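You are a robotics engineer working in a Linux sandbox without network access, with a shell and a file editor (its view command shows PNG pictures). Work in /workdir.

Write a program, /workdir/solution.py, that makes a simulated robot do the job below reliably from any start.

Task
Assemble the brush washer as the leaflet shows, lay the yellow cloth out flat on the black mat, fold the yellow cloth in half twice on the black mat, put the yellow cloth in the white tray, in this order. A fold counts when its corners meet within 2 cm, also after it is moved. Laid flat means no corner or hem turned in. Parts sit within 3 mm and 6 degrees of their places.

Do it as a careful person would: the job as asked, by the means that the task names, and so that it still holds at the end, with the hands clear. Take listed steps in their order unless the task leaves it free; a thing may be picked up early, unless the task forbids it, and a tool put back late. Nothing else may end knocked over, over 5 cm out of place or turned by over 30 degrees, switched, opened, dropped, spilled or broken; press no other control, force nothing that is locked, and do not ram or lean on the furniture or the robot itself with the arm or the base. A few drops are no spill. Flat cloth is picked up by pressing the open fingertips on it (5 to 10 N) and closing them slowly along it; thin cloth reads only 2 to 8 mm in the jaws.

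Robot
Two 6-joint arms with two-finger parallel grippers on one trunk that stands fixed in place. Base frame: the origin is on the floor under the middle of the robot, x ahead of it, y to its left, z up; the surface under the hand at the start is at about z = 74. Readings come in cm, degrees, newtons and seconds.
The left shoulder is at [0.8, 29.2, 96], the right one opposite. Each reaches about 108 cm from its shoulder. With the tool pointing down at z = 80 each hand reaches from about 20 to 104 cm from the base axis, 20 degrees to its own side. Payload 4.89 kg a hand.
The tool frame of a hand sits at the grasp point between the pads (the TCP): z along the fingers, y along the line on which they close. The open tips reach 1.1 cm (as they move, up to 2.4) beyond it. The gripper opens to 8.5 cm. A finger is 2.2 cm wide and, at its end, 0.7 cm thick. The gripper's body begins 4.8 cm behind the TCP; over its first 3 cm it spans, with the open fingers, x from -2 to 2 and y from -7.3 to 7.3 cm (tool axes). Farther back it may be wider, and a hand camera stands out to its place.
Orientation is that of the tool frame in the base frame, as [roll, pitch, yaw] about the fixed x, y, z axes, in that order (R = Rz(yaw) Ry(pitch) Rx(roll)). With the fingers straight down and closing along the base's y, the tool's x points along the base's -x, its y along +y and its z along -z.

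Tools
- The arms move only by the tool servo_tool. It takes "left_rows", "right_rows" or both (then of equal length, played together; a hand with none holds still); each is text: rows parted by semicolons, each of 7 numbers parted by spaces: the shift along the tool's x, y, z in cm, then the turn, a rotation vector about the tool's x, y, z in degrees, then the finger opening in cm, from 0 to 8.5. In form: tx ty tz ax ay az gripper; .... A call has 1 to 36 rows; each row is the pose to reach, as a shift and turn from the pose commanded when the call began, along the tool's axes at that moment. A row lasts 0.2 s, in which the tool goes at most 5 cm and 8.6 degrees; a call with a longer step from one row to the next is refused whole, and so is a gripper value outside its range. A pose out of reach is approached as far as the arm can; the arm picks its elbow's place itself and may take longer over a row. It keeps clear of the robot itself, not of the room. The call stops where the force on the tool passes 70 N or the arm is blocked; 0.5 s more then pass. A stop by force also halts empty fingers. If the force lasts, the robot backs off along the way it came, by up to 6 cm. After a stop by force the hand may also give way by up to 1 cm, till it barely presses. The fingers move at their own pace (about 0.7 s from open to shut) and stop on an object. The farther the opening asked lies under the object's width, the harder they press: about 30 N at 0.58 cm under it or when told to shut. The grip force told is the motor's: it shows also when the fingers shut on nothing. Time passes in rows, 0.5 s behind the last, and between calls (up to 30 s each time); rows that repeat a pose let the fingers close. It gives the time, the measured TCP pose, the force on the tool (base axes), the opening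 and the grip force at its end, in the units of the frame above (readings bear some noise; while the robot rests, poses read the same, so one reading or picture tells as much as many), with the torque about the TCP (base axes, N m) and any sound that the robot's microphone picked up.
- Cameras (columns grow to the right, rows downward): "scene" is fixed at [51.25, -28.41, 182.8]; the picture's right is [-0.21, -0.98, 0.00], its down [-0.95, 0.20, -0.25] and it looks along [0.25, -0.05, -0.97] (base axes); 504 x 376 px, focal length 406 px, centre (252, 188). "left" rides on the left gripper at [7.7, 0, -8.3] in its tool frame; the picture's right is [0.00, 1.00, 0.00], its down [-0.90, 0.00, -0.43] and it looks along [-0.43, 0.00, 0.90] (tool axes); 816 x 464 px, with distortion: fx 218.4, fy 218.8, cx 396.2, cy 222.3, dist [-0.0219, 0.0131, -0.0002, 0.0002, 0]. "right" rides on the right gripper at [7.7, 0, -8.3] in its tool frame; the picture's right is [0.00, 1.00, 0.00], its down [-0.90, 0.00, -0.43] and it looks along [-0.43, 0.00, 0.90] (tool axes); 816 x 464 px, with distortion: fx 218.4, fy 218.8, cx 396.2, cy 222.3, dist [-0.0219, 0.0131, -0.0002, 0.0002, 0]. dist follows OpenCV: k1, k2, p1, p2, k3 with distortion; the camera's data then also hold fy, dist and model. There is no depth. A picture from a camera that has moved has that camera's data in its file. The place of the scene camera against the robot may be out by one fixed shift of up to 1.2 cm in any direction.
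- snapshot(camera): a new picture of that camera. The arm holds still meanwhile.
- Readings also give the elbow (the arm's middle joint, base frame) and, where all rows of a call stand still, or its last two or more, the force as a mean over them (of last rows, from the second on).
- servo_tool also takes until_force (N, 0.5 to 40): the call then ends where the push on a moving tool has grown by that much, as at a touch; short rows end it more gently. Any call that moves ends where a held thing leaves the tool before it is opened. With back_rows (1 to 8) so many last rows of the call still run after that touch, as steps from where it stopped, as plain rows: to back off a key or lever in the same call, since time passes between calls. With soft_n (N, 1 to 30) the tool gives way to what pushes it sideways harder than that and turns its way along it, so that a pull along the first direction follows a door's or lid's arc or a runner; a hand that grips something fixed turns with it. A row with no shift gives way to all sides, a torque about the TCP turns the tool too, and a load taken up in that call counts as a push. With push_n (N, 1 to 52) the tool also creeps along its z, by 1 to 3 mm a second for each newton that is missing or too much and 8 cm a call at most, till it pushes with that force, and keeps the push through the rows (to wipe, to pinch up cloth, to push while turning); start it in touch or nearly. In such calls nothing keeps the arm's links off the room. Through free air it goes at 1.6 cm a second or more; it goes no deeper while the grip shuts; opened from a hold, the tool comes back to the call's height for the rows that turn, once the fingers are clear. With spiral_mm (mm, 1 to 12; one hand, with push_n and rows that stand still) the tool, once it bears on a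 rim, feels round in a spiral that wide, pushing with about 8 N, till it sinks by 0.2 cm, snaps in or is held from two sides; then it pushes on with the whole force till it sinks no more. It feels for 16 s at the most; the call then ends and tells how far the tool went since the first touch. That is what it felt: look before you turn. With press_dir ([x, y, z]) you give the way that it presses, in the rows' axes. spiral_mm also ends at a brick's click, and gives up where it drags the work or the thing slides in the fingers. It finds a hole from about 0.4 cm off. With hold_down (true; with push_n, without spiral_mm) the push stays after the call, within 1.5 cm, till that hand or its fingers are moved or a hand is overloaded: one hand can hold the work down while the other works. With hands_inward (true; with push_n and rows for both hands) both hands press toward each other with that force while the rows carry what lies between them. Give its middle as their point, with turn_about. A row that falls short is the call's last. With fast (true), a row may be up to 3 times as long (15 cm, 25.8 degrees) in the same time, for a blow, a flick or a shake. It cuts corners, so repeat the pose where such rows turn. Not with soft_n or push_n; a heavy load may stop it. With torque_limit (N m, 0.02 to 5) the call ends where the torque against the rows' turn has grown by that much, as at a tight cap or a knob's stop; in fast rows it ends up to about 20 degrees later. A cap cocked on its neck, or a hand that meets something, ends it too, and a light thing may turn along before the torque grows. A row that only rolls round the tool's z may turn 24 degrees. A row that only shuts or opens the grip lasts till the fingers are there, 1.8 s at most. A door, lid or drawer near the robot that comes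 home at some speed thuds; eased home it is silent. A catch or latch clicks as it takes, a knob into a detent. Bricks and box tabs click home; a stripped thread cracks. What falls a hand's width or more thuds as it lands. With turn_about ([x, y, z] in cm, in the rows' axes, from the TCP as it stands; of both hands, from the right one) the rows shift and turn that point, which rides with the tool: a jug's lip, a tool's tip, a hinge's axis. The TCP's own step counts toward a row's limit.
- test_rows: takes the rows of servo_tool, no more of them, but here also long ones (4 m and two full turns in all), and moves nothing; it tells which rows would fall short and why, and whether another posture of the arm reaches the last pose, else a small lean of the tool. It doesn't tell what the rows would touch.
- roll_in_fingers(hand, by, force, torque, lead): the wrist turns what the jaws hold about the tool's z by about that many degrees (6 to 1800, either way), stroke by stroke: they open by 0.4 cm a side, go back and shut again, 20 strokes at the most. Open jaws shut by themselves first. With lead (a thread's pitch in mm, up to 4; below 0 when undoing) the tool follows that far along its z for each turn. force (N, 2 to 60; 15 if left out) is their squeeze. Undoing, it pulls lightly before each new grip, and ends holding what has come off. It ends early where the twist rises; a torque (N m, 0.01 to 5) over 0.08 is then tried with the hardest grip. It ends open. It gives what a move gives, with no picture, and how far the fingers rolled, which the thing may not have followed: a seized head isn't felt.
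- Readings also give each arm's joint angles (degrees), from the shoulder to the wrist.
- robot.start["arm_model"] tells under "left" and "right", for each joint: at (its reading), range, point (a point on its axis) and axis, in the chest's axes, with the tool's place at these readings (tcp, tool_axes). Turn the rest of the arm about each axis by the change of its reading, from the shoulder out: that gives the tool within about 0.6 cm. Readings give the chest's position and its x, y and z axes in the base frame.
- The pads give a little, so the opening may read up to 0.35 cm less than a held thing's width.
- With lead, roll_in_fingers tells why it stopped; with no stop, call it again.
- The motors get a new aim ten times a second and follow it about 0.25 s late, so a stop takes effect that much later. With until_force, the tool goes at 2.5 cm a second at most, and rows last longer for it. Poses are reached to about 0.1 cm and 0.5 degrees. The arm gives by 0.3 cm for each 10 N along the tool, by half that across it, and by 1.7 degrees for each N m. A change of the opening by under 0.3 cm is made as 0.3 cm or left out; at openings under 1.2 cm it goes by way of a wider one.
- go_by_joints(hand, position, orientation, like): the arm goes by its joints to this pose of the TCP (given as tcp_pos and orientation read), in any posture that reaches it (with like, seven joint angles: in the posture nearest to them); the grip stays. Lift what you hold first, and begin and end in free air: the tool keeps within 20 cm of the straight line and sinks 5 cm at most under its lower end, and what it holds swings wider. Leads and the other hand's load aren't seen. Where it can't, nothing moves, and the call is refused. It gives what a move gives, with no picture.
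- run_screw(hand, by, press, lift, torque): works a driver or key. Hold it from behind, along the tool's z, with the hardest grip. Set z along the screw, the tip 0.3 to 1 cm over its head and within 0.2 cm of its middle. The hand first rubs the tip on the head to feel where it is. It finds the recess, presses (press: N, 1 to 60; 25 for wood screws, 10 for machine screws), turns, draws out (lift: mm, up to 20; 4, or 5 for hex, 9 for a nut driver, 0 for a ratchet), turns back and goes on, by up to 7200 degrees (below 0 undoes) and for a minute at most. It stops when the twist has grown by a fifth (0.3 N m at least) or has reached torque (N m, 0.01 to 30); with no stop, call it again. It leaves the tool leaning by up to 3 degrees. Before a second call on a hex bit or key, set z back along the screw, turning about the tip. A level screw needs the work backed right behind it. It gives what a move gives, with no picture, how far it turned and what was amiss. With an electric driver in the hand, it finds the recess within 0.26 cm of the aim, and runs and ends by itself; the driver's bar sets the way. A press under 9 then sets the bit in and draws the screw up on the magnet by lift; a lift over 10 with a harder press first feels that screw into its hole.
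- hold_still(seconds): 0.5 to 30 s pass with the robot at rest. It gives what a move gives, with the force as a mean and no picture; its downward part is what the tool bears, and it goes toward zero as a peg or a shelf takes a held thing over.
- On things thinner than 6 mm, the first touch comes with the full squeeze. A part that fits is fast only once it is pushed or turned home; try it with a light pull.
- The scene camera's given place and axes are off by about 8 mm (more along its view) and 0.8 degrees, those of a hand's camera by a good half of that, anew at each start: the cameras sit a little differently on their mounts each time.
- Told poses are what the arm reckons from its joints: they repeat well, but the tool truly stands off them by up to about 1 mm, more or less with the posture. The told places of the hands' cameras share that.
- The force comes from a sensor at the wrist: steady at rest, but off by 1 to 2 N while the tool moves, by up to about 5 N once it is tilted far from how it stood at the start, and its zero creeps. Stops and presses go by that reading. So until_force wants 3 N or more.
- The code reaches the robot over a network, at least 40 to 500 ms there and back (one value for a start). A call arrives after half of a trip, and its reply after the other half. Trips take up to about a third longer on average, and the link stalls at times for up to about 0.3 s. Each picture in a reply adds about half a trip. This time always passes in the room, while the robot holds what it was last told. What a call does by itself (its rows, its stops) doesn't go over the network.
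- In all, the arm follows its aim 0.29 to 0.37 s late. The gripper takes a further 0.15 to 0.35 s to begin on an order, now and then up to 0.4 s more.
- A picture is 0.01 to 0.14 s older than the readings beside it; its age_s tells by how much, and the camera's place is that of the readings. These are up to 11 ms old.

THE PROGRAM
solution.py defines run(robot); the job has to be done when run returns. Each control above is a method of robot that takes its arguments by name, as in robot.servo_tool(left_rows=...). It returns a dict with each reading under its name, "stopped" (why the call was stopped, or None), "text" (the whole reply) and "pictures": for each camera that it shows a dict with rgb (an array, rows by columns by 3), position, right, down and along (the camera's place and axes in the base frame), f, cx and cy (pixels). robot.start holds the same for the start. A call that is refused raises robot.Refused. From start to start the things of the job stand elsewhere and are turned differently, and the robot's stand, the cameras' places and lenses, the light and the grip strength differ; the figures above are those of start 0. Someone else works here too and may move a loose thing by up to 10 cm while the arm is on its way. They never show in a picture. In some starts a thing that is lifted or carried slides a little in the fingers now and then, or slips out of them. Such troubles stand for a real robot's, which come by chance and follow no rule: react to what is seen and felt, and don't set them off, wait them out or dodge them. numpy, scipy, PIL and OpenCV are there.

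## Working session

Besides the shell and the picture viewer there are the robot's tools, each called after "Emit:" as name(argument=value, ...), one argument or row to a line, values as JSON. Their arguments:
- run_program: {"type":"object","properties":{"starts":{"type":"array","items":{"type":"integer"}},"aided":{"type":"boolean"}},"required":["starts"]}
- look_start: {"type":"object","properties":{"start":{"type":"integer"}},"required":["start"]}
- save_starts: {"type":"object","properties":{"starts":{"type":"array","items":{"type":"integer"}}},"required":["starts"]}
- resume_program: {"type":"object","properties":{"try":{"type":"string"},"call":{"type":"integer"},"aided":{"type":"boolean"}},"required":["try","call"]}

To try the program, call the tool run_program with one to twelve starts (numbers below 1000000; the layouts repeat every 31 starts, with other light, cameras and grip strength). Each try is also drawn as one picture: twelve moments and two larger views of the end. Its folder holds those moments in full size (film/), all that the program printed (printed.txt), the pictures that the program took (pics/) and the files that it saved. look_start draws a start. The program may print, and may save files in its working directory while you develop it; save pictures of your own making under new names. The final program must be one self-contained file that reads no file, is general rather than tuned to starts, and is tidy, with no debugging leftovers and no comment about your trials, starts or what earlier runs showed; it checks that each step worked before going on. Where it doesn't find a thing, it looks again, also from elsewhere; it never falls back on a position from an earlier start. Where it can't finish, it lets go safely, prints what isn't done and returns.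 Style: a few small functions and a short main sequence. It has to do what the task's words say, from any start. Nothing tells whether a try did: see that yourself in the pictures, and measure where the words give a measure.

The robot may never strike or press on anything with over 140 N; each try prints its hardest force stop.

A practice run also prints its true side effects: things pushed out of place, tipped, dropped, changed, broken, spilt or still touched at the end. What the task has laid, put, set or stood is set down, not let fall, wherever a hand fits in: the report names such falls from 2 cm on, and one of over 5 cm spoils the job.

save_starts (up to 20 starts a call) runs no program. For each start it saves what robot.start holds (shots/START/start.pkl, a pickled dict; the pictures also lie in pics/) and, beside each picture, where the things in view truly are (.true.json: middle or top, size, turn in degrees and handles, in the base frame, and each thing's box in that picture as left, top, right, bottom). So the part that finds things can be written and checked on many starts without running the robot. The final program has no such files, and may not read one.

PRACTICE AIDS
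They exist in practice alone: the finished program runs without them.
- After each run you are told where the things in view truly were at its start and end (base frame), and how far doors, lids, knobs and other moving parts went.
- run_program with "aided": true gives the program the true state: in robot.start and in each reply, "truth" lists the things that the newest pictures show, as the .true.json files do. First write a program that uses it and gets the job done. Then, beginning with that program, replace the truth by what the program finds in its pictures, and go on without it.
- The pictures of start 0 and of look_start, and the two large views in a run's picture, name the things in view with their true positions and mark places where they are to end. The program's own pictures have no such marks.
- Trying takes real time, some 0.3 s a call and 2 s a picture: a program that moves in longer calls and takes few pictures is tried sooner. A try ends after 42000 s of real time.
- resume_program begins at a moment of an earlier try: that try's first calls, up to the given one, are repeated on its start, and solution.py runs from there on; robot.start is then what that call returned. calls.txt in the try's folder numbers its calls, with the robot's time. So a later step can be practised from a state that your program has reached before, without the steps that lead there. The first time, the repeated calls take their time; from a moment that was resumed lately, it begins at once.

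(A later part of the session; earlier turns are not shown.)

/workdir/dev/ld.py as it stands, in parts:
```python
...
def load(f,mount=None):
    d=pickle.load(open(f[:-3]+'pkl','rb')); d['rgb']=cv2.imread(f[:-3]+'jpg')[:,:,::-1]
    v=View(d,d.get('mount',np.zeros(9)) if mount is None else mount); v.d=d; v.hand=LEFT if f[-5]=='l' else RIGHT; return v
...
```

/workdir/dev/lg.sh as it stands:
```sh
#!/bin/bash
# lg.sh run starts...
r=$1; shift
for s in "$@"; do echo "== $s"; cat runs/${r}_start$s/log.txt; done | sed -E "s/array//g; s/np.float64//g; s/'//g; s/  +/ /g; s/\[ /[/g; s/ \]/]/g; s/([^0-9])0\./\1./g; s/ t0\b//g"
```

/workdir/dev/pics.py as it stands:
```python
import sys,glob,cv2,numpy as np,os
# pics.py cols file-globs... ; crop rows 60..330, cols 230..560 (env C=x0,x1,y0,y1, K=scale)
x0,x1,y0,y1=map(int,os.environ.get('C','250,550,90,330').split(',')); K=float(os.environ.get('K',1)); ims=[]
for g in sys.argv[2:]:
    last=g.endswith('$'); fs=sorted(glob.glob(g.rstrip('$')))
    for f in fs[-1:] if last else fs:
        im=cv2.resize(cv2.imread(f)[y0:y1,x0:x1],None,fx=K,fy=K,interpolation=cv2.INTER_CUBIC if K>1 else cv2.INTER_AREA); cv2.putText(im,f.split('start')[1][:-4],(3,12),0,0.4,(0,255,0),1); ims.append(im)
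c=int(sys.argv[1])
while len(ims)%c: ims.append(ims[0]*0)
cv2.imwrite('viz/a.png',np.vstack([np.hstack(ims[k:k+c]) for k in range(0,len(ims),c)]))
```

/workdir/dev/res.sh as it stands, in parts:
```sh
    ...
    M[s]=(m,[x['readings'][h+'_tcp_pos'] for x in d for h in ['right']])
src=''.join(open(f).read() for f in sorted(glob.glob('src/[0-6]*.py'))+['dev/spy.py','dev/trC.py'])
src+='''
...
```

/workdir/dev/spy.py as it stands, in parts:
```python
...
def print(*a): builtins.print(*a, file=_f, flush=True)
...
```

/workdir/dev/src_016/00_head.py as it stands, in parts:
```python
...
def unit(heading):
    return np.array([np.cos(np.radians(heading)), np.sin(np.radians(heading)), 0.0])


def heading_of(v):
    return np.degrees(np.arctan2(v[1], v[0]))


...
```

```bash
cd /workdir; for d in runs/01[67]_start*; do echo "== $d"; grep "PAIRS" $d/log.txt | grep look | head -1 | sed 's/.*sides/sides/'; grep -A12 "ridge w" $d/log.txt | grep "ridge w\|look.*SPREAD" | head -2 | sed 's/.*sides/sides/'; done | sed -E "s/  +/ /g; s/\[ /[/g; s/ \]/]/g; s/([^0-9])0\./\1./g"
```

```text
== runs/016_start10
sides [29.6 14.8 29.6 14.9] z [1.4 .7 .2 .9] PAIRS 0-3[-.7 .8 .5] 1.2 1-2[. .7 .5] .9
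#107 ridge w.48 slack 6.6
sides [15.1 14.7 14.7 15.3] z [.3 1.6 1.2 .1] SPREAD 1.7 xy 1.4 [[.6, .5], [.3, .1], [-.7, .1], [-.3, -.6]]
== runs/016_start13
sides [30. 14.7 29.5 14.9] z [.8 1.3 .1 .6] PAIRS 0-3[-.2 .3 .2] .4 1-2[-.2 1.1 1.2] 1.6
#126 ridge w.33 slack 5.9
sides [12.6 15.1 16.6 21.3] z [.1 1.8 -.1 .5] SPREAD 10.0 xy 10.0 [[2.9, 2.0], [1.6, .7], [-5.6, -3.3], [.9, .8]]
== runs/016_start14
== runs/016_start2
sides [29.6 14.8 29.8 14.6] z [.1 .6 1.3 .9] PAIRS 1-0[-.3 -.3 .5] .7 2-3[-.9 -.6 .4] 1.2
#143 ridge w.64 slack 8.0
sides [15.2 14.9 14.8 15.1] z [.3 .1 1.4 1.2] SPREAD 1.8 xy 1.3 [[-.3, .1], [.8, .2], [-.5, .4], [-.1, -.7]]
== runs/016_start20
sides [29.8 15.1 29.2 14.7] z [2.7 1.1 .1 1.3] PAIRS 0-3[-.7 .5 1.4] 1.6 1-2[-.1 .4 1.] 1.1
#118 ridge w.40 slack 9.6
sides [15.7 14.7 14.4 15.1] z [1.5 2.4 1.3 .4] SPREAD 2.2 xy 2.1 [[1.1, .4], [-.4, -.4], [-1.0, .1], [.3, .1]]
== runs/016_start21
sides [29.9 14.9 29.5 14.7] z [1.5 1.4 .4 .9] PAIRS 0-3[-.7 .8 .6] 1.2 1-2[-.3 1.1 1.] 1.5
#122 ridge w.39 slack 6.7
sides [15.1 14.8 14.6 15.4] z [.1 2. 1.3 .1] SPREAD 2.6 xy 2.0 [[.6, .5], [1.0, .1], [-1.0, -.0], [-.6, -.6]]
== runs/016_start24
sides [29.8 15.1 29.8 14.9] z [1.4 1.3 .1 .9] PAIRS 0-3[-.9 .8 .5] 1.3 1-2[-.1 .7 1.2] 1.4
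#117 ridge w.43 slack 9.3
sides [15.2 15.1 14.9 15.2] z [.1 1.9 .8 .1] SPREAD 1.9 xy 1.1 [[.4, .3], [.3, -.1], [-.3, .3], [-.3, -.5]]
== runs/016_start25
sides [30.1 14.9 29.8 14.7] z [.1 .1 1. .8] PAIRS 2-1[-.3 -.5 .9] 1.1 3-0[-.5 .1 .7] .9
#172 ridge w.45 slack 9.6
sides [15.1 15.4 15.1 14.7] z [.4 .2 .2 1.2] SPREAD 1.4 xy 1.2 [[-.4, .0], [-.3, -.3], [.8, .1], [-.2, .1]]
== runs/016_start3
sides [29.6 14.7 29.6 15.] z [.3 1.3 .1 .2] PAIRS 0-3[-.1 .1 .1] .2 1-2[. 1. 1.2] 1.6
#113 ridge w.47 slack 9.1
sides [15. 14.9 14.7 15.] z [.3 1.9 .7 .2] SPREAD 2.0 xy 1.7 [[.9, .3], [.1, -.5], [-.8, .2], [-.3, .0]]
== runs/016_start30
== runs/016_start4
sides [29.6 15. 29.6 14.9] z [1.2 1.7 .1 .9] PAIRS 0-3[-.7 .7 .3] 1.0 1-2[. .8 1.6] 1.8
#116 ridge w.44 slack 8.7
sides [16. 15. 14.5 14.9] z [.3 2.4 .6 .1] SPREAD 2.7 xy 2.3 [[1.2, .8], [.0, -.4], [-.9, -.1], [-.4, -.4]]
== runs/016_start6
sides [29.7 14.9 29.4 15.] z [1.5 1.3 .1 .9] PAIRS 0-3[-.8 .5 .6] 1.1 1-2[. .8 1.2] 1.4
#106 ridge w.43 slack 9.7
sides [15.8 15. 14.4 15.] z [.1 2.2 .5 .1] SPREAD 2.7 xy 2.1 [[.9, .6], [-.2, -.6], [-1.1, .0], [.5, -.1]]
== runs/017_start10
sides [30. 15.1 29.4 14.8] z [1.3 .7 .1 .9] PAIRS 0-3[-.8 .5 .4] 1.0 1-2[-.2 .1 .6] .6
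#120 ridge w.28 slack 6.7
sides [13.2 18.4 18.8 14.4] z [1.3 .1 .1 1.] SPREAD 8.2 xy 8.2 [[-.9, 1.4], [-.8, 1.4], [4.1, -4.0], [-2.3, 1.1]]
== runs/017_start13
sides [29.9 14.9 29.5 14.9] z [1.3 1.4 .1 .9] PAIRS 0-3[-1.2 .7 .4] 1.4 1-2[-.2 .4 1.3] 1.4
#140 ridge w.95 slack 6.6
sides [14.6 15.2 17.1 16.1] z [.5 .1 .5 1.4] SPREAD 3.3 xy 3.1 [[-1.5, 1.5], [.0, -.3], [1.0, -.2], [.4, -1.0]]
== runs/017_start14
sides [30.1 14.8 29.5 14.8] z [.6 .1 .5 .6] PAIRS 2-1[-.3 .1 .4] .5 3-0[-.2 .2 .] .3
#257 ridge w.44 slack 5.7
sides [15.6 15.1 14.2 16.2] z [.7 .4 .1 .8] SPREAD 3.5 xy 3.4 [[-1.7, -.3], [-.5, .1], [1.6, .7], [.6, -.6]]
== runs/017_start2
sides [30.3 14.9 29.6 14.8] z [2.2 .7 .1 .8] PAIRS 3-2[-.5 -.3 .7] .9 0-1[-.5 -1. 1.5] 1.9
#262 ridge w.48 slack 7.2
sides [15.2 14.9 14.7 15.2] z [2.4 .9 .3 .3] SPREAD 2.6 xy 1.7 [[-.5, .0], [-.2, -.6], [-.4, .0], [1.0, .5]]
== runs/017_start20
sides [29.8 15. 29.8 15.] z [2.1 .9 .1 1.2] PAIRS 0-3[-.6 .7 .9] 1.3 1-2[-.2 .2 .8] .8
#132 ridge w.47 slack 9.0
sides [14.4 15. 15.3 15.3] z [.9 .1 .2 1.4] SPREAD 1.8 xy 1.3 [[-.4, .2], [-.1, .2], [.7, .2], [-.1, -.8]]
== runs/017_start21
sides [31.4 13.9 29.4 16.1] z [.1 1.3 .1 .9] PAIRS 3-0[4.3 .4 .8] 4.4 1-2[-.1 -1. 1.2] 1.6
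#150 ridge w.39 slack 6.8
sides [14.5 14.7 17.3 15.8] z [.3 .1 .4 1.4] SPREAD 4.2 xy 4.0 [[-1.3, 2.0], [1.1, .0], [.3, -.3], [-.0, -1.8]]
== runs/017_start24
sides [30.1 15. 29.8 15.] z [.1 .1 1.4 .4] PAIRS 2-1[-.1 .1 1.3] 1.3 3-0[. .3 .3] .4
#240 ridge w.49 slack 7.8
sides [15.7 15.3 14.7 15.] z [.3 .2 .1 .7] SPREAD .9 xy .9 [[-.4, .3], [-.2, -.3], [.4, -.1], [.1, .0]]
== runs/017_start25
sides [30.4 14.5 29.5 15.1] z [1. .4 .5 .5] PAIRS 0-3[-.1 1.2 .5] 1.3 2-1[-1. -.5 .1] 1.1
#314 ridge w.45 slack 7.8
sides [14.8 15.3 15.1 16.3] z [1.8 .1 .1 .8] SPREAD 2.6 xy 2.5 [[.7, .0], [.8, .0], [.0, .6], [-1.6, -.6]]
== runs/017_start3
sides [29.9 14.9 29.6 14.9] z [.6 1.1 .1 .5] PAIRS 0-3[-.2 .2 .1] .3 1-2[-.2 .5 1.] 1.1
#146 ridge w.37 slack 5.1
sides [14.6 16.4 20.7 15.2] z [.1 .1 .1 .7] SPREAD 10.0 xy 10.0 [[-2.2, 3.6], [.6, -1.7], [2.7, -5.1], [-1.2, 3.1]]
== runs/017_start30
sides [29.6 14.9 29.6 14.8] z [.1 .1 .8 .3] PAIRS 2-1[-.5 .1 .7] .9 3-0[.4 .8 .2] .9
#203 ridge w.43 slack 8.9
sides [14.6 15.3 15.3 15.3] z [1.5 1.6 2.3 .9] SPREAD 2.0 xy 1.9 [[.8, .2], [.2, .1], [.0, .3], [-1.0, -.5]]
== runs/017_start4
sides [29.9 15. 29.6 14.9] z [.8 .1 1.6 1.1] PAIRS 2-1[.1 -.3 1.5] 1.5 3-0[-.1 .1 .3] .3
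#246 ridge w1.12 slack 6.2
sides [14.6 15.1 16.6 16.5] z [.1 .3 1.9 .5] SPREAD 3.6 xy 3.1 [[1.2, -1.1], [.2, .7], [-1.3, .8], [-.2, -.4]]
== runs/017_start6
```

```bash
cd /workdir; C=270,530,150,330 K=1 python3 dev/pics.py 5 'runs/016_start*/*ridge_l.jpg' 'runs/017_start*/*ridge_l.jpg'
```

```text
(no output)
```

View /workdir/viz/a.png

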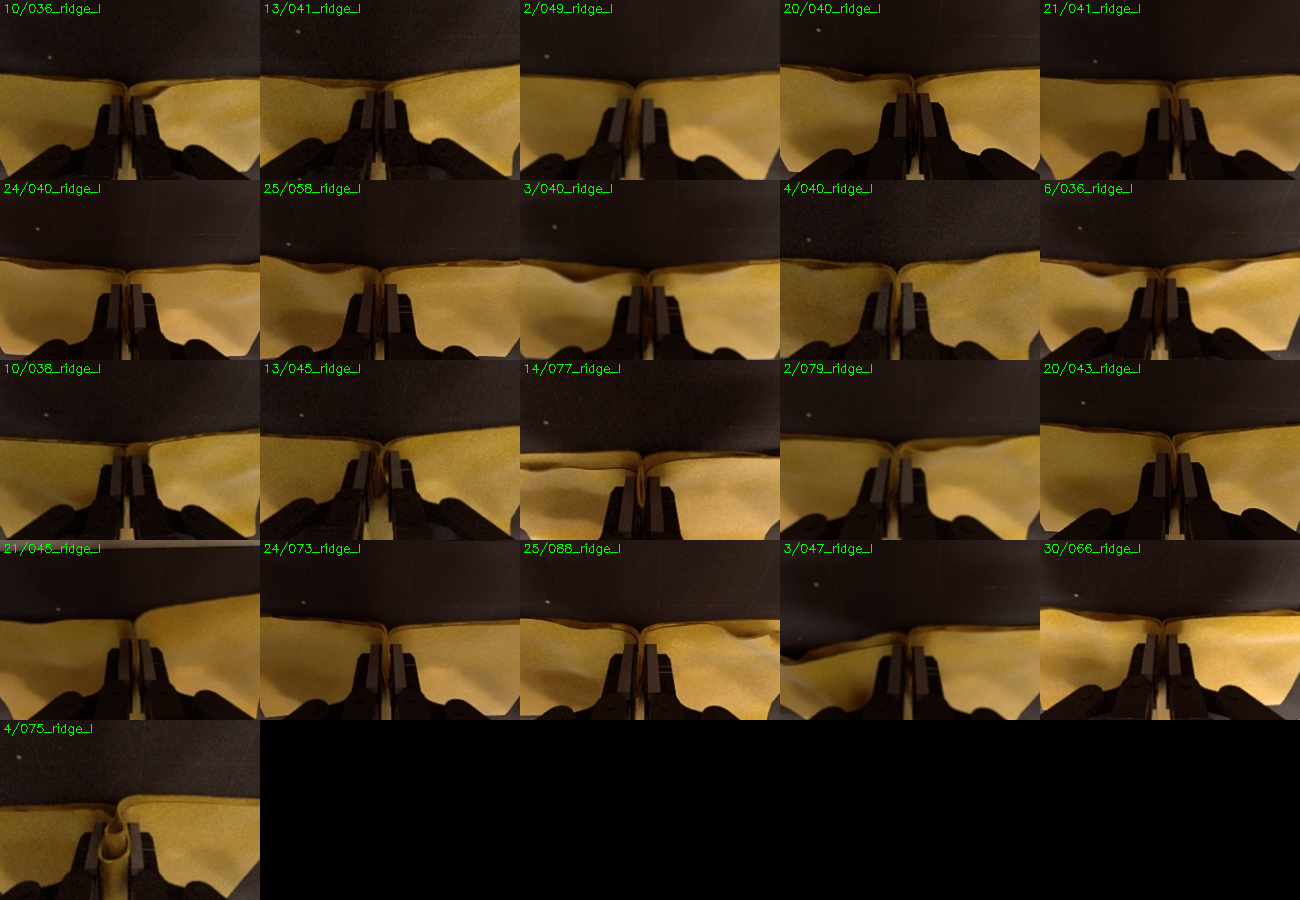

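```bash
cd /workdir; for d in runs/016_start* runs/017_start{10,13,14,20,24,3,30}; do echo "== $d"; grep "look" $d/log.txt | grep -B3 -m1 PAIRS | sed 's/.*miss/miss/; s/.*sides.*\] z/z/' | grep -v open; done | sed -E "s/  +/ /g; s/\[ /[/g; s/ \]/]/g; s/([^0-9])0\./\1./g"; ls runs/016_start4/*.jpg | sed 's/.*\///' | tr '\n' ' '
```

```text
== runs/016_start10
miss [.2 .4 1.5 1.1] true [. .4 2.8 1.8] z [.1 .4 2. 1.1] [0 1 2 3]
miss [.1 .4 -.4 .7] true [-.1 .3 -. 1.1] z [.1 .4 1.1 .1] [0 1 2 3]
z [1.4 .7 .2 .9] PAIRS 0-3[-.7 .8 .5] 1.2 1-2[. .7 .5] .9
== runs/016_start13
miss [.1 .4 .8 2.1] true [.1 .7 1.1 3.2] z [.1 1.1 1.6 1.8] [0 1 2 3]
miss [.1 .3 -.3 -.2] true [. .7 .1 .4] z [.1 1.1 1.2 1.] [0 1 2 3]
z [.8 1.3 .1 .6] PAIRS 0-3[-.2 .3 .2] .4 1-2[-.2 1.1 1.2] 1.6
== runs/016_start14
== runs/016_start2
miss [.2 .4 1.8 .2] true [.1 -.1 2.8 1.2] z [.2 .1 1.6 1.3] [1 2 3 0]
miss [.2 .2 .7 .3] true [.1 -.3 1.1 1.1] z [.2 .1 .1 1.1] [1 2 3 0]
z [.1 .6 1.3 .9] PAIRS 1-0[-.3 -.3 .5] .7 2-3[-.9 -.6 .4] 1.2
== runs/016_start20
miss [-.1 .2 .4 1.8] true [.3 .2 1.3 2.5] z [1. .8 1.6 1.1] [0 1 2 3]
miss [-.3 .2 .3 .7] true [.4 .2 1.1 1.3] z [1.4 .8 1.6 .2] [0 1 2 3]
z [2.7 1.1 .1 1.3] PAIRS 0-3[-.7 .5 1.4] 1.6 1-2[-.1 .4 1.] 1.1
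== runs/016_start21
miss [.1 .2 .8 1.8] true [-. .5 1.5 2.4] z [.1 1.3 2. 1.1] [0 1 2 3]
miss [.1 .2 -.3 .8] true [-.1 .4 .1 1.4] z [.1 1.3 1. .1] [0 1 2 3]
z [1.5 1.4 .4 .9] PAIRS 0-3[-.7 .8 .6] 1.2 1-2[-.3 1.1 1.] 1.5
== runs/016_start24
miss [.2 .3 . 1.9] true [.2 .5 .5 2.5] z [.1 1. 1.3 1.] [0 1 2 3]
miss [.3 .4 .2 .8] true [.2 .6 .6 1.3] z [.1 1. 1.2 .1] [0 1 2 3]
z [1.4 1.3 .1 .9] PAIRS 0-3[-.9 .8 .5] 1.3 1-2[-.1 .7 1.2] 1.4
== runs/016_start25
miss [.5 .7 .6 .5] true [.9 1.1 3.2 1.2] z [1.1 1.2 2.9 .8] [1 2 3 0]
miss [.3 1.1 -. .3] true [.6 1.4 .1 1.] z [.8 1. .4 1.2] [2 3 0 1]
miss [.3 .2 .1 .3] true [.6 .2 .1 1.2] z [.8 .6 .3 1.2] [2 3 0 1]
z [.1 .1 1. .8] PAIRS 2-1[-.3 -.5 .9] 1.1 3-0[-.5 .1 .7] .9
== runs/016_start3
miss [.2 .4 -.1 2.2] true [-.1 .6 -.1 3.4] z [.1 1.1 .2 1.7] [0 1 2 3]
miss [.3 .4 -.1 -.] true [-. .6 -.1 .8] z [.1 1.1 .2 1.3] [0 1 2 3]
z [.3 1.3 .1 .2] PAIRS 0-3[-.1 .1 .1] .2 1-2[. 1. 1.2] 1.6
== runs/016_start30
== runs/016_start4
miss [.3 .4 .6 1.5] true [.2 .6 1.3 2.4] z [.1 1.1 1.3 1.1] [0 1 2 3]
miss [.2 .4 .8 .8] true [.1 .6 1.4 1.3] z [.1 1.1 1.4 .1] [0 1 2 3]
z [1.2 1.7 .1 .9] PAIRS 0-3[-.7 .7 .3] 1.0 1-2[. .8 1.6] 1.8
== runs/016_start6
miss [.1 .4 1.6 1.9] true [-. .5 2.3 2.5] z [.1 1.1 1.8 1.1] [0 1 2 3]
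miss [. .3 -.3 .8] true [-. .5 .1 1.5] z [.1 1.1 1.2 .1] [0 1 2 3]
z [1.5 1.3 .1 .9] PAIRS 0-3[-.8 .5 .6] 1.1 1-2[. .8 1.2] 1.4
== runs/017_start10
miss [.1 .3 .7 1.7] true [.1 .3 2.5 2.5] z [.1 .3 1.5 1.3] [0 1 2 3]
miss [-.2 -.1 -.3 .8] true [-.1 -.3 .6 1.3] z [.1 .3 1.6 .2] [0 1 2 3]
z [1.3 .7 .1 .9] PAIRS 0-3[-.8 .5 .4] 1.0 1-2[-.2 .1 .6] .6
== runs/017_start13
miss [.2 .3 -. 2.] true [.1 .6 .3 2.6] z [.1 1. 1. 1.] [0 1 2 3]
miss [-.1 -.1 -.1 .6] true [-.2 -.1 . 1.1] z [.1 1. .8 .1] [0 1 2 3]
z [1.3 1.4 .1 .9] PAIRS 0-3[-1.2 .7 .4] 1.4 1-2[-.2 .4 1.3] 1.4
== runs/017_start14
miss [-.2 -. 1.7 .5] true [.1 -.3 1.8 .5] z [1. .1 .1 .1] [1 2 3 0]
miss [.1 1.1 .6 .4] true [-.2 1.5 .6 1.2] z [.1 1.6 .1 1.4] [2 3 0 1]
miss [-. .3 -.2 -.] true [-.3 .1 -.2 .6] z [.1 .4 .1 1.1] [2 3 0 1]
z [.6 .1 .5 .6] PAIRS 2-1[-.3 .1 .4] .5 3-0[-.2 .2 .] .3
== runs/017_start20
miss [.2 .3 .8 1.6] true [.2 .2 .9 2.4] z [.1 .8 .5 1.] [0 1 2 3]
miss [-.2 -.1 -.1 .8] true [-.3 -.2 -.1 1.3] z [.1 .7 .4 .1] [0 1 2 3]
z [2.1 .9 .1 1.2] PAIRS 0-3[-.6 .7 .9] 1.3 1-2[-.2 .2 .8] .8
== runs/017_start24
miss [.2 .6 1.4 .5] true [-.5 .3 1.3 .8] z [.5 .7 .1 .3] [1 2 3 0]
miss [.3 .4 .5 .] true [.6 .6 1.1 .8] z [.7 .8 1.3 1.1] [2 3 0 1]
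miss [-.2 .3 -.2 -.1] true [. .2 .1 .5] z [.6 .2 .6 1.] [2 3 0 1]
z [.1 .1 1.4 .4] PAIRS 2-1[-.1 .1 1.3] 1.3 3-0[. .3 .3] .4
== runs/017_start3
miss [.2 .5 -.4 1.6] true [-.1 .7 .1 2.2] z [.1 1.1 1.3 1.1] [0 1 2 3]
miss [-.1 -.2 -.1 -.1] true [-.4 -. . .4] z [.1 1. .6 .8] [0 1 2 3]
z [.6 1.1 .1 .5] PAIRS 0-3[-.2 .2 .1] .3 1-2[-.2 .5 1.] 1.1
== runs/017_start30
miss [.8 .4 1.2 -.5] true [1.3 -. 1.8 .2] z [1.3 .3 1.4 .9] [1 2 3 0]
miss [.4 1.3 .1 .2] true [.5 1.4 .4 .7] z [.2 .9 .9 .7] [2 3 0 1]
miss [-.1 .9 -.2 -.1] true [-.2 .8 -.3 .6] z [.1 .1 .4 1.] [2 3 0 1]
z [.1 .1 .8 .3] PAIRS 2-1[-.5 .1 .7] .9 3-0[.4 .8 .2] .9
000_start_r.jpg 001_start_r.jpg 002_start_r.jpg 003_start_r.jpg 004_start_r.jpg 005_start_r.jpg 006_start_l.jpg 007_start_l.jpg 008_start_l.jpg 009_start_l.jpg 010_start_l.jpg 011_look_r.jpg 012_pinch_r.jpg 013_up_r.jpg 014_laid_r.jpg 015_rel_r.jpg 016_look_r.jpg 017_pinch_l.jpg 018_up_l.jpg 019_pinch_r.jpg 020_up_r.jpg 021_laid_l.jpg 022_laid_r.jpg 023_rel_l.jpg 024_rel_r.jpg 025_look_r.jpg 026_ironed_r.jpg 027_look_r.jpg 028_pinch_l.jpg 029_pinch_r.jpg 030_up_l.jpg 031_up_r.jpg 032_laid_l.jpg 033_laid_r.jpg 034_rel_l.jpg 035_rel_r.jpg 036_look_r.jpg 037_pinch_r.jpg 038_up_r.jpg 039_f2_l.jpg 040_ridge_l.jpg 041_laid_l.jpg 042_laid_r.jpg 043_rel_l.jpg 044_rel_r.jpg 045_look_r.jpg 046_side_r.jpg 047_look_r.jpg 048_findtray_r.jpg 049_findtray_r.jpg 050_findtray_r.jpg 051_pinch_r.jpg 052_up_r.jpg 053_laid_r.jpg 054_rel_r.jpg 055_look_r.jpg 056_look_r.jpg 
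```

```bash
cd /workdir; C=290,510,130,320 K=1.5 python3 dev/pics.py 4 'runs/016_start4/01[789]*.jpg' 'runs/016_start4/02[0-46]*.jpg'  'runs/016_start6/*ironed*.jpg' 'runs/016_start24/*ironed*.jpg'; bash dev/lg.sh 016 4 6 | head -40 | cut -c1-230
```

```text
== 4
DRAW 3.5
#24 t55 look open .31 area .31 z [.1 .1 .1 .2]
#31 t69 pinch_once r w.20 c3[. .1 .5] (.18:-.2 z.06 f10 l0)
 rel .1,.1,1.3 => 1.3,-.2,.6
#38 t77 fetch 
#40 t80 look open .38 area .37 z [.1 .7 .1 .6]
#51 t103 pinch_once l w.23 c3[.3 -. 1.] (.18:-1.0 .06:.7 .12:.8 .17:-.4 z.04 f8 l0)
#61 t120 pinch_once r w.20 c2[-.6 -.1 .4] (.18:-.6 .11:-.3 z.09 f8 l0)
 rel .0,.3,2.0 => 2.3,-.8,1.1 | .0,-.7,1.2 => 2.6,-.2,1.3
#74 t150 look open .99 area 1.01 sides [29.2 29.6 29.4 29.9] miss [.3 .4 .6 1.5] true [.2 .6 1.3 2.4] z [.1 1.1 1.3 1.1] [0 1 2 3]
 iron 4.0,.2,1.1 => 5.5,.0,.1
#82 t167 look open 1.00 area 1.02 sides [29.4 29.4 29.8 29.8] miss [.2 .4 .8 .8] true [.1 .6 1.4 1.3] z [.1 1.1 1.4 .1] [0 1 2 3]
#90 t188 pinch_once l w.29 (.00:.2 z.15 f8 l0) | r w.29 (.00:-.4 z.16 f9 l0)
 rel => | => 
#102 t209 look open .50 area .52 sides [29.6 15. 29.6 14.9] z [1.2 1.7 .1 .9] PAIRS 0-3[-.7 .7 .3] 1.0 1-2[. .8 1.6] 1.8
#109 t227 pinch_once r w.44 (.00:-.3 z.14 f11 l18)
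#116 ridge w.44 slack 8.7
 rel z [.3 2.4 .6 .1] SPREAD 2.7 xy 2.3 [[1.2, .8], [.0, -.4], [-.9, -.1], [-.4, -.4]]
#126 t267 look open .27 area .26 sides [16. 15. 14.5 14.9] z [.3 2.4 .6 .1] SPREAD 2.7 xy 2.3 [[1.2, .8], [.0, -.4], [-.9, -.1], [-.4, -.4]]
pat
#133 t288 look open .27 area .26 sides [16.4 15. 14. 15.1] z [.2 1.9 .3 .1] SPREAD 2.5 xy 2.4 [[1.3, .7], [-.1, -.4], [-.9, -.2], [-.4, -.2]]
#139 t301 find_tray tray[.45 .04 .] -.1
#149 t323 pinch_once r w.92 (.70:-1.0 .58:-1.0 .49:-.7 .45:-.7 z.18 f8 l0)
 rel z [.5 1.9 -.1 -.1] SPREAD 12.5 xy 12.5 [[4.5, 5.1], [2.8, 2.5], [-4.1, -2.8], [-3.1, -4.7]]
#158 t343 look open .29 area .29 sides [14.8 17.4 12.2 22.7] z [.5 1.9 -.1 -.1] SPREAD 12.5 xy 12.5 [[4.5, 5.1], [2.8, 2.5], [-4.1, -2.8], [-3.1, -4.7]]
#163 t360 look open .29 area .29 sides [13.9 17. 12.9 23.1] z [.9 1.8 -.1 -.1] SPREAD 13.5 xy 13.4 [[4.7, 5.8], [2.6, 2.8], [-4.2, -3.4], [-3.0, -5.2]]
== 6
DRAW 5
#24 t53 look open .36 area .36 z [.1 .1 .1 .3]
#35 t77 pinch_once r w.23 c2[-.2 -. -.1] (.18:-1.0 .06:.8 .13:.7 .17:-.4 z.05 f7 l0)
#45 t96 pinch_once l w.23 c3[.1 .1 .5] (.18:-1.0 .06:-.3 z.05 f8 l0)
 rel -.1,.1,1.7 => 1.5,-.3,1.1 | -.1,.5,.9 => 2.0,.5,1.8
#58 t124 look open .99 area 1.01 sides [29.5 29.1 29.6 30.2] miss [.1 .4 1.6 1.9] true [-. .5 2.3 2.5] z [.1 1.1 1.8 1.1] [0 1 2 3]
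 iron 4.2,.9,1.8 => 6.8,-.0,1.2
 iron 4.0,.0,1.1 => 5.4,-.2,.1
#72 t153 look open 1.00 area 1.02 sides [29.4 29.4 29.9 30.] miss [. .3 -.3 .8] true [-. .5 .1 1.5] z [.1 1.1 1.2 .1] [0 1 2 3]
#80 t174 pinch_once l w.29 (.00:-.5 z.16 f8 l0) | r w.29 (.00:.3 z.12 f8 l0)
 rel => | => 
#92 t193 look open .50 area .52 sides [29.7 14.9 29.4 15.] z [1.5 1.3 .1 .9] PAIRS 0-3[-.8 .5 .6] 1.1 1-2[. .8 1.2] 1.4
```

View /workdir/viz/a.png

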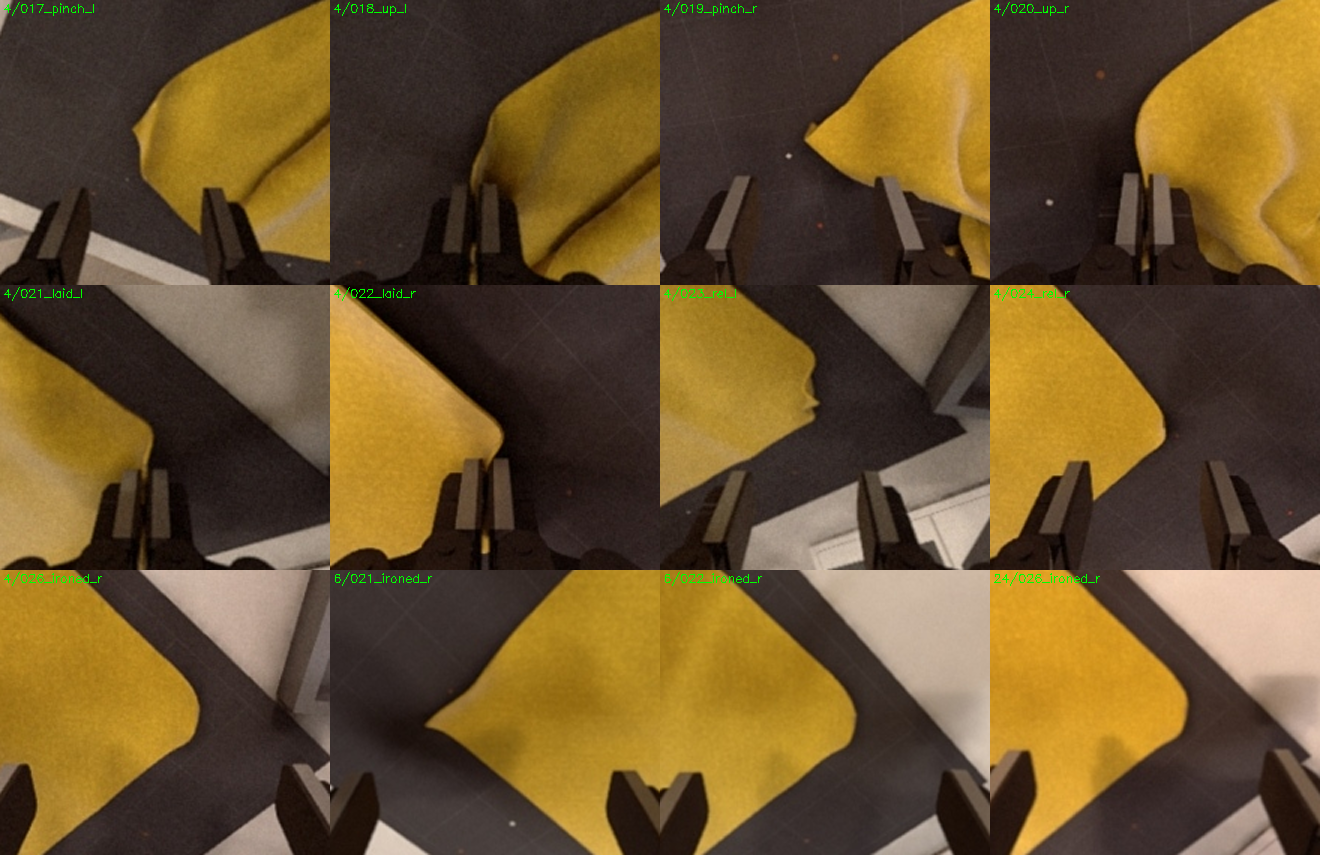

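```bash
cd /workdir; python3 - <<'P'
import glob,re,cv2,numpy as np,pickle
ims=[]
for d in sorted(glob.glob('runs/01[67]_start*')):
    f2=sorted(glob.glob(d+'/*_f2_l.jpg'))
    if not f2: continue
    k=int(f2[0].split('/')[-1][:3]); 
    look=[f for f in sorted(glob.glob(d+'/*_look_r.jpg')) if int(f.split('/')[-1][:3])<k][-1]; k0=int(look.split('/')[-1][:3])
    up=[f for f in sorted(glob.glob(d+'/*_up_r.jpg')) if k0<int(f.split('/')[-1][:3])<k][0]
    w=pickle.load(open(up[:-3]+'pkl','rb'))['readings']['right_grip_width']
    im=cv2.resize(cv2.imread(up)[200:320,340:460],None,fx=1.8,fy=1.8,interpolation=cv2.INTER_CUBIC); cv2.putText(im,'%s w%.2f'%(d[5:].replace('start',''),w),(3,12),0,0.45,(0,0,255),1); ims.append((w,im))
ims=[i for w,i in sorted(ims,key=lambda x:x[0])]
while len(ims)%6: ims.append(ims[0]*0)
cv2.imwrite('viz/a.png',np.vstack([np.hstack(ims[k:k+6]) for k in range(0,len(ims),6)]))
P
```

```text
(no output)
```

View /workdir/viz/a.png

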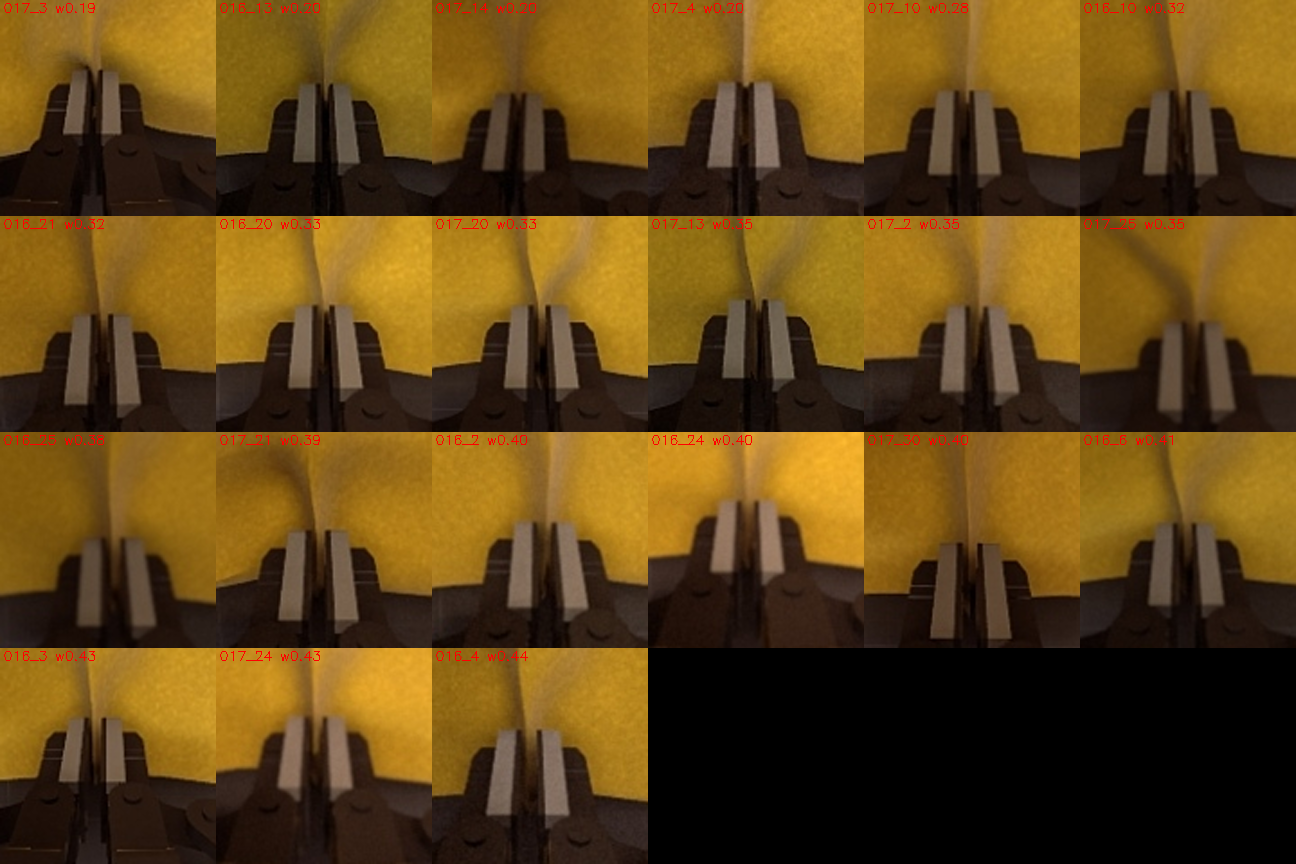

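```bash
cd /workdir; python3 - <<'P'
import glob,re,cv2,numpy as np,pickle
np.set_printoptions(precision=1,suppress=True,linewidth=200)
ims=[]
for d in sorted(glob.glob('runs/01[67]_start*')):
    f2=sorted(glob.glob(d+'/*_f2_l.pkl'))
    if not f2: continue
    a=pickle.load(open(f2[0],'rb')); b=pickle.load(open(sorted(glob.glob(d+'/*_ridge_l.pkl'))[0],'rb'))
    k=int(f2[0].split('/')[-1][:3]); look=[f for f in sorted(glob.glob(d+'/*_look_r.pkl')) if int(f.split('/')[-1][:3])<k][-1]; z=pickle.load(open(look,'rb'))
    C0,C1,C2=(np.array(x['cloth']['own_corners']) for x in (z,a,b))
    log=open(d+'/log.txt').read(); xy=re.findall(r'xy ([\d.]+)',log)[0]
    o=np.argsort(-C0[:,1]); L=sorted(o[:2],key=lambda i:-C0[i,2]); R=sorted(o[2:],key=lambda i:-C0[i,2]); i=[*L,*R]
    s=np.array([-1,-1,1,1]); R=np.array(a['readings']['right_tcp_pos']); Lp=np.array(b['tip'])
    print(d[5:].replace('start',''),'w%.2f'%a['readings']['right_grip_width'],'in',s*(C1-C0)[i,1],'dx',(C1-C0)[i,0],'| gripped',s*(C2-C0)[i,1],'off %.1f'%(Lp[1]-C1[:,1].mean()),'w%.2f'%b['readings']['left_grip_width'],'xy',xy)
    im=cv2.imread(f2[0][:-3]+'jpg')[150:310,260:540]; cv2.putText(im,'%s w%.2f xy%s'%(d[5:].replace('start',''),a['readings']['right_grip_width'],xy),(3,12),0,0.45,(0,255,0),1); ims.append((a['readings']['right_grip_width'],im))
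ims=[i for w,i in sorted(ims,key=lambda x:x[0])]
while len(ims)%5: ims.append(ims[0]*0)
cv2.imwrite('viz/a.png',np.vstack([np.hstack(ims[k:k+5]) for k in range(0,len(ims),5)]))
P
```

```text
016_10 w0.32 in [3.  2.9 3.3 3.3] dx [2.7 2.9 3.  2.9] | gripped [3.5 3.4 4.2 3.8] off -0.0 w0.48 xy 1.4
016_13 w0.20 in [3.8 3.2 3.2 2.5] dx [4.2 3.8 5.2 4.5] | gripped [5.2 3.8 4.4 2.6] off 0.4 w0.33 xy 10.0
016_2 w0.40 in [3.3 3.3 3.3 3.2] dx [2.7 2.5 3.  2.9] | gripped [4.2 4.1 4.2 4.1] off 0.1 w0.64 xy 1.3
016_20 w0.33 in [3.1 3.  3.7 3.6] dx [3.3 3.4 4.  3.8] | gripped [4.3 4.1 5.2 5. ] off 0.2 w0.40 xy 2.1
016_21 w0.32 in [3.  2.9 3.2 3.1] dx [2.9 3.  3.1 2.7] | gripped [3.9 3.4 3.9 3.4] off -0.1 w0.39 xy 2.0
016_24 w0.40 in [3.5 3.4 4.1 4. ] dx [4.1 4.1 3.6 3.3] | gripped [4.4 4.3 5.2 5.3] off 0.0 w0.43 xy 1.1
016_25 w0.38 in [2.9 2.9 3.3 3.3] dx [2.9 2.3 2.7 2.4] | gripped [4.5 4.7 5.3 5.1] off 0.1 w0.45 xy 1.2
016_3 w0.43 in [3.9 3.8 3.8 3.8] dx [3.6 3.4 4.1 3.6] | gripped [4.9 4.7 4.8 4.9] off -0.2 w0.47 xy 1.7
016_4 w0.44 in [2.9 2.8 2.9 2.9] dx [2.9 3.  3.3 3.1] | gripped [5.  3.8 4.3 4.4] off -0.1 w0.44 xy 2.3
016_6 w0.41 in [4.  3.8 4.2 4.1] dx [3.4 3.4 4.  3.7] | gripped [5.3 4.8 4.8 4.7] off 0.1 w0.43 xy 2.1
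017_10 w0.28 in [2.5 2.5 2.4 2.3] dx [3.5 3.5 3.7 3.5] | gripped [4.9 4.8 3.  2.3] off 0.4 w0.28 xy 8.2
017_13 w0.35 in [3.1 3.1 3.1 3. ] dx [3.  3.  3.4 3.2] | gripped [4.3 3.1 3.6 3.4] off 0.3 w0.95 xy 3.1
017_14 w0.92 in [2.4 2.2 3.5 2.2] dx [4.7 4.3 5.3 4.6] | gripped [4.7 3.2 4.6 2.8] off -0.3 w0.44 xy 3.4
017_2 w0.35 in [3.1 3.1 3.3 3.2] dx [2.9 2.5 2.8 2.9] | gripped [4.1 3.7 4.  3.5] off -0.2 w0.48 xy 1.7
017_20 w0.33 in [3.  2.7 3.2 3.1] dx [2.6 2.8 3.3 3.1] | gripped [4.8 4.1 4.8 4.5] off 0.3 w0.47 xy 1.3
017_21 w0.39 in [2.5 2.8 3.  3. ] dx [2.4 2.6 2.8 2.8] | gripped [3.7 4.4 3.6 3.7] off 0.1 w0.39 xy 4.0
017_24 w0.43 in [2.7 2.7 3.2 3.2] dx [3.2 2.9 2.7 2.6] | gripped [3.7 3.7 5.  4.6] off -0.1 w0.49 xy 0.9
017_25 w0.35 in [2.8 2.7 3.1 2.9] dx [2.4 3.  2.7 2.1] | gripped [3.9 4.6 4.3 3.7] off 0.2 w0.45 xy 2.5
017_3 w0.37 in [2.5 2.1 1.9 1.3] dx [6.1 5.4 8.9 8.4] | gripped [5.  4.4 1.7 1.3] off 0.2 w0.37 xy 10.0
017_30 w0.40 in [3.1 3.1 3.1 3.1] dx [2.8 2.4 3.  2.7] | gripped [4.6 4.7 5.  4.7] off 0.0 w0.43 xy 1.9
017_4 w0.36 in [3.2 2.8 2.9 2.6] dx [4.7 4.4 6.  5.7] | gripped [4.1 3.6 3.5 2.9] off 0.2 w1.12 xy 3.1
```

View /workdir/viz/a.png

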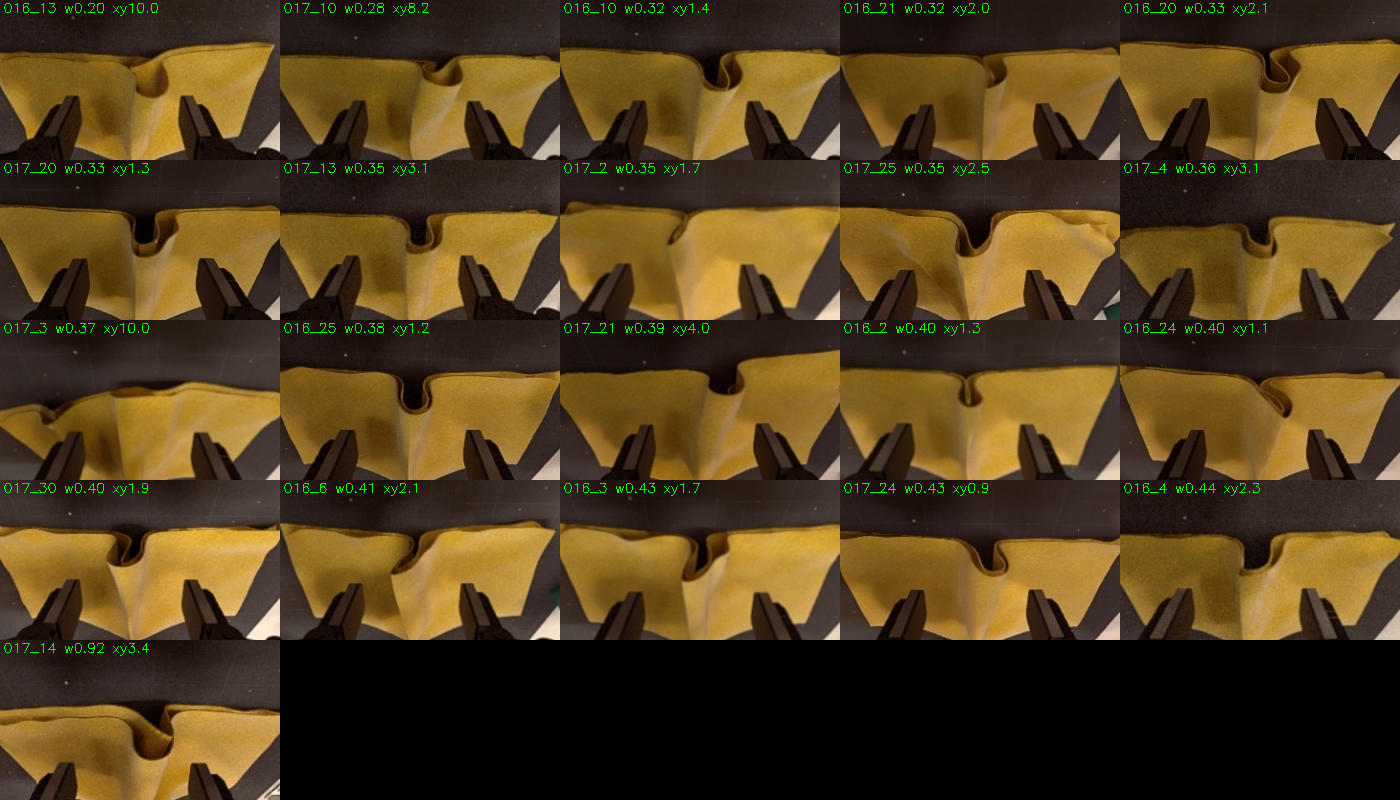

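```bash
cd /workdir; python3 - <<'P'
import glob,re,cv2,numpy as np,pickle
exec(''.join(open(f).read() for f in sorted(glob.glob('src/[0-6]*.py'))))
np.set_printoptions(precision=2,suppress=True,linewidth=200)
rows=[];ims=[]
for d in sorted(glob.glob('runs/01[67]_start*')):
    f2=sorted(glob.glob(d+'/*_f2_l.jpg'))
    if not f2: continue
    N=lambda f:int(f.split('/')[-1][:3])
    k=N(f2[0]); look=[f for f in sorted(glob.glob(d+'/*_look_r.pkl')) if N(f)<k][-1]; k0=N(look)
    up=[f for f in sorted(glob.glob(d+'/*_up_r.pkl')) if k0<N(f)<k][0]; pi=[f for f in sorted(glob.glob(d+'/*_pinch_r.pkl')) if k0<N(f)<k][0]
    u=pickle.load(open(up,'rb')); p=pickle.load(open(pi,'rb')); C=np.array(p['cloth']['own_corners']); C1=np.array(u['cloth']['own_corners'])
    o=np.argsort(-C[:,1]); L=sorted(o[:2],key=lambda i:-C[i,2]); R=sorted(o[2:],key=lambda i:-C[i,2])
    ax=heading_of(C[L].mean(0)-C[R].mean(0))-90; a=unit(ax); b=unit(ax+90); t=u['tip']
    rows.append((u['readings']['right_grip_width'],d[5:].replace('start',''),'tip from hem: top %.2f bottom %.2f side %.2f'%((t-C[[L[0],R[0]]].mean(0))@a,(t-C[[L[1],R[1]]].mean(0))@a,(t-C.mean(0))@b),'moved',((C1-C)[[*L,*R]]@a), ((C1-C)[[*L,*R]]@b), 'F',u['readings']['right_grasp_force']))
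    im=cv2.resize(cv2.imread(pi[:-3]+'jpg')[170:290,320:480],None,fx=1.35,fy=1.35,interpolation=cv2.INTER_CUBIC); cv2.putText(im,'%s w%.2f'%(d[5:].replace('start',''),rows[-1][0]),(3,12),0,0.45,(0,0,255),1); ims.append((rows[-1][0],im))
for r in sorted(rows,key=lambda r:r[0]): print(*r)
ims=[i for w,i in sorted(ims,key=lambda x:x[0])]
while len(ims)%6: ims.append(ims[0]*0)
cv2.imwrite('viz/a.png',np.vstack([np.hstack(ims[k:k+6]) for k in range(0,len(ims),6)]))
P
```

```text
0.19 017_3 tip from hem: top 13.15 bottom 12.95 side -0.00 moved [2.31 1.7  3.3  3.  ] [-0.98 -0.38  0.43  0.03] F 28.6
0.2 016_13 tip from hem: top 12.89 bottom 12.70 side -0.15 moved [1.89 1.7  2.11 1.7 ] [-0.34 -0.13  0.56  0.07] F 25.6
0.2 017_14 tip from hem: top 13.23 bottom 12.98 side -0.09 moved [1.9 1.6 2.3 1.9] [-0.41 -0.21  0.39  0.19] F 35.4
0.2 017_4 tip from hem: top 12.92 bottom 12.92 side 0.04 moved [2.  1.7 2.1 1.8] [-0.61 -0.21  0.49  0.29] F 8.6
0.28 017_10 tip from hem: top 12.99 bottom 12.48 side 0.50 moved [1.5  1.41 1.8  1.6 ] [-0.17 -0.27  0.24  0.23] F 8.6
0.32 016_10 tip from hem: top 12.85 bottom 12.49 side 0.51 moved [1.5  1.4  1.69 1.69] [-0.18 -0.18  0.53  0.53] F 38.1
0.32 016_21 tip from hem: top 12.96 bottom 12.44 side 0.10 moved [1.41 1.41 1.49 1.3 ] [-0.38 -0.48  0.42  0.32] F 11.7
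0.33 016_20 tip from hem: top 12.63 bottom 12.23 side 0.82 moved [1.4 1.1 1.4 1.3] [-0.09 -0.29  0.41  0.21] F 30.9
0.33 017_20 tip from hem: top 13.10 bottom 12.69 side 1.01 moved [1.51 1.41 2.09 1.89] [-0.27 -0.47  0.34  0.34] F 31.2
0.35 017_13 tip from hem: top 13.10 bottom 12.40 side 0.62 moved [1.6 1.4 2.1 1.9] [-0.39 -0.49  0.41  0.41] F 26.0
0.35 017_2 tip from hem: top 13.09 bottom 12.58 side -0.16 moved [1.5  1.2  1.5  1.41] [-0.32 -0.21  0.38  0.49] F 4.2
0.35 017_25 tip from hem: top 12.76 bottom 12.20 side 0.68 moved [1.31 1.71 1.49 0.89] [-0.16 -0.25  0.34  0.23] F 5.4
0.38 016_25 tip from hem: top 12.89 bottom 12.49 side 0.38 moved [1.7 1.3 1.5 1.2] [-0.19 -0.1   0.41  0.4 ] F 6.5
0.39 017_21 tip from hem: top 11.37 bottom 13.48 side 0.45 moved [1.31 1.39 1.49 1.39] [-0.27  0.23  0.24  0.33] F 11.5
0.4 016_2 tip from hem: top 12.97 bottom 12.37 side -0.04 moved [1.3 1.2 1.7 1.4] [-0.31 -0.31  0.29  0.29] F 10.1
0.4 016_24 tip from hem: top 12.97 bottom 12.48 side 0.22 moved [1.8 1.7 1.4 1.2] [-0.12 -0.22  0.39  0.29] F 9.8
0.4 017_30 tip from hem: top 12.96 bottom 12.91 side -0.01 moved [1.4 1.  1.3 1.2] [-0.31 -0.31  0.49  0.39] F 3.3
0.41 016_6 tip from hem: top 13.01 bottom 12.60 side 0.36 moved [1.6 1.4 1.6 1.5] [-0.19 -0.3   0.51  0.41] F 9.2
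0.43 016_3 tip from hem: top 12.96 bottom 12.90 side -0.10 moved [1.6 1.4 1.8 1.7] [-0.29 -0.19  0.31  0.21] F 8.5
0.43 017_24 tip from hem: top 13.03 bottom 12.98 side 0.23 moved [1.8 1.6 1.5 1.4] [-0.1 -0.1  0.3  0.3] F 9.6
0.44 016_4 tip from hem: top 12.88 bottom 12.52 side 0.27 moved [1.5  1.51 1.7  1.6 ] [-0.28 -0.38  0.33  0.33] F 12.1
```

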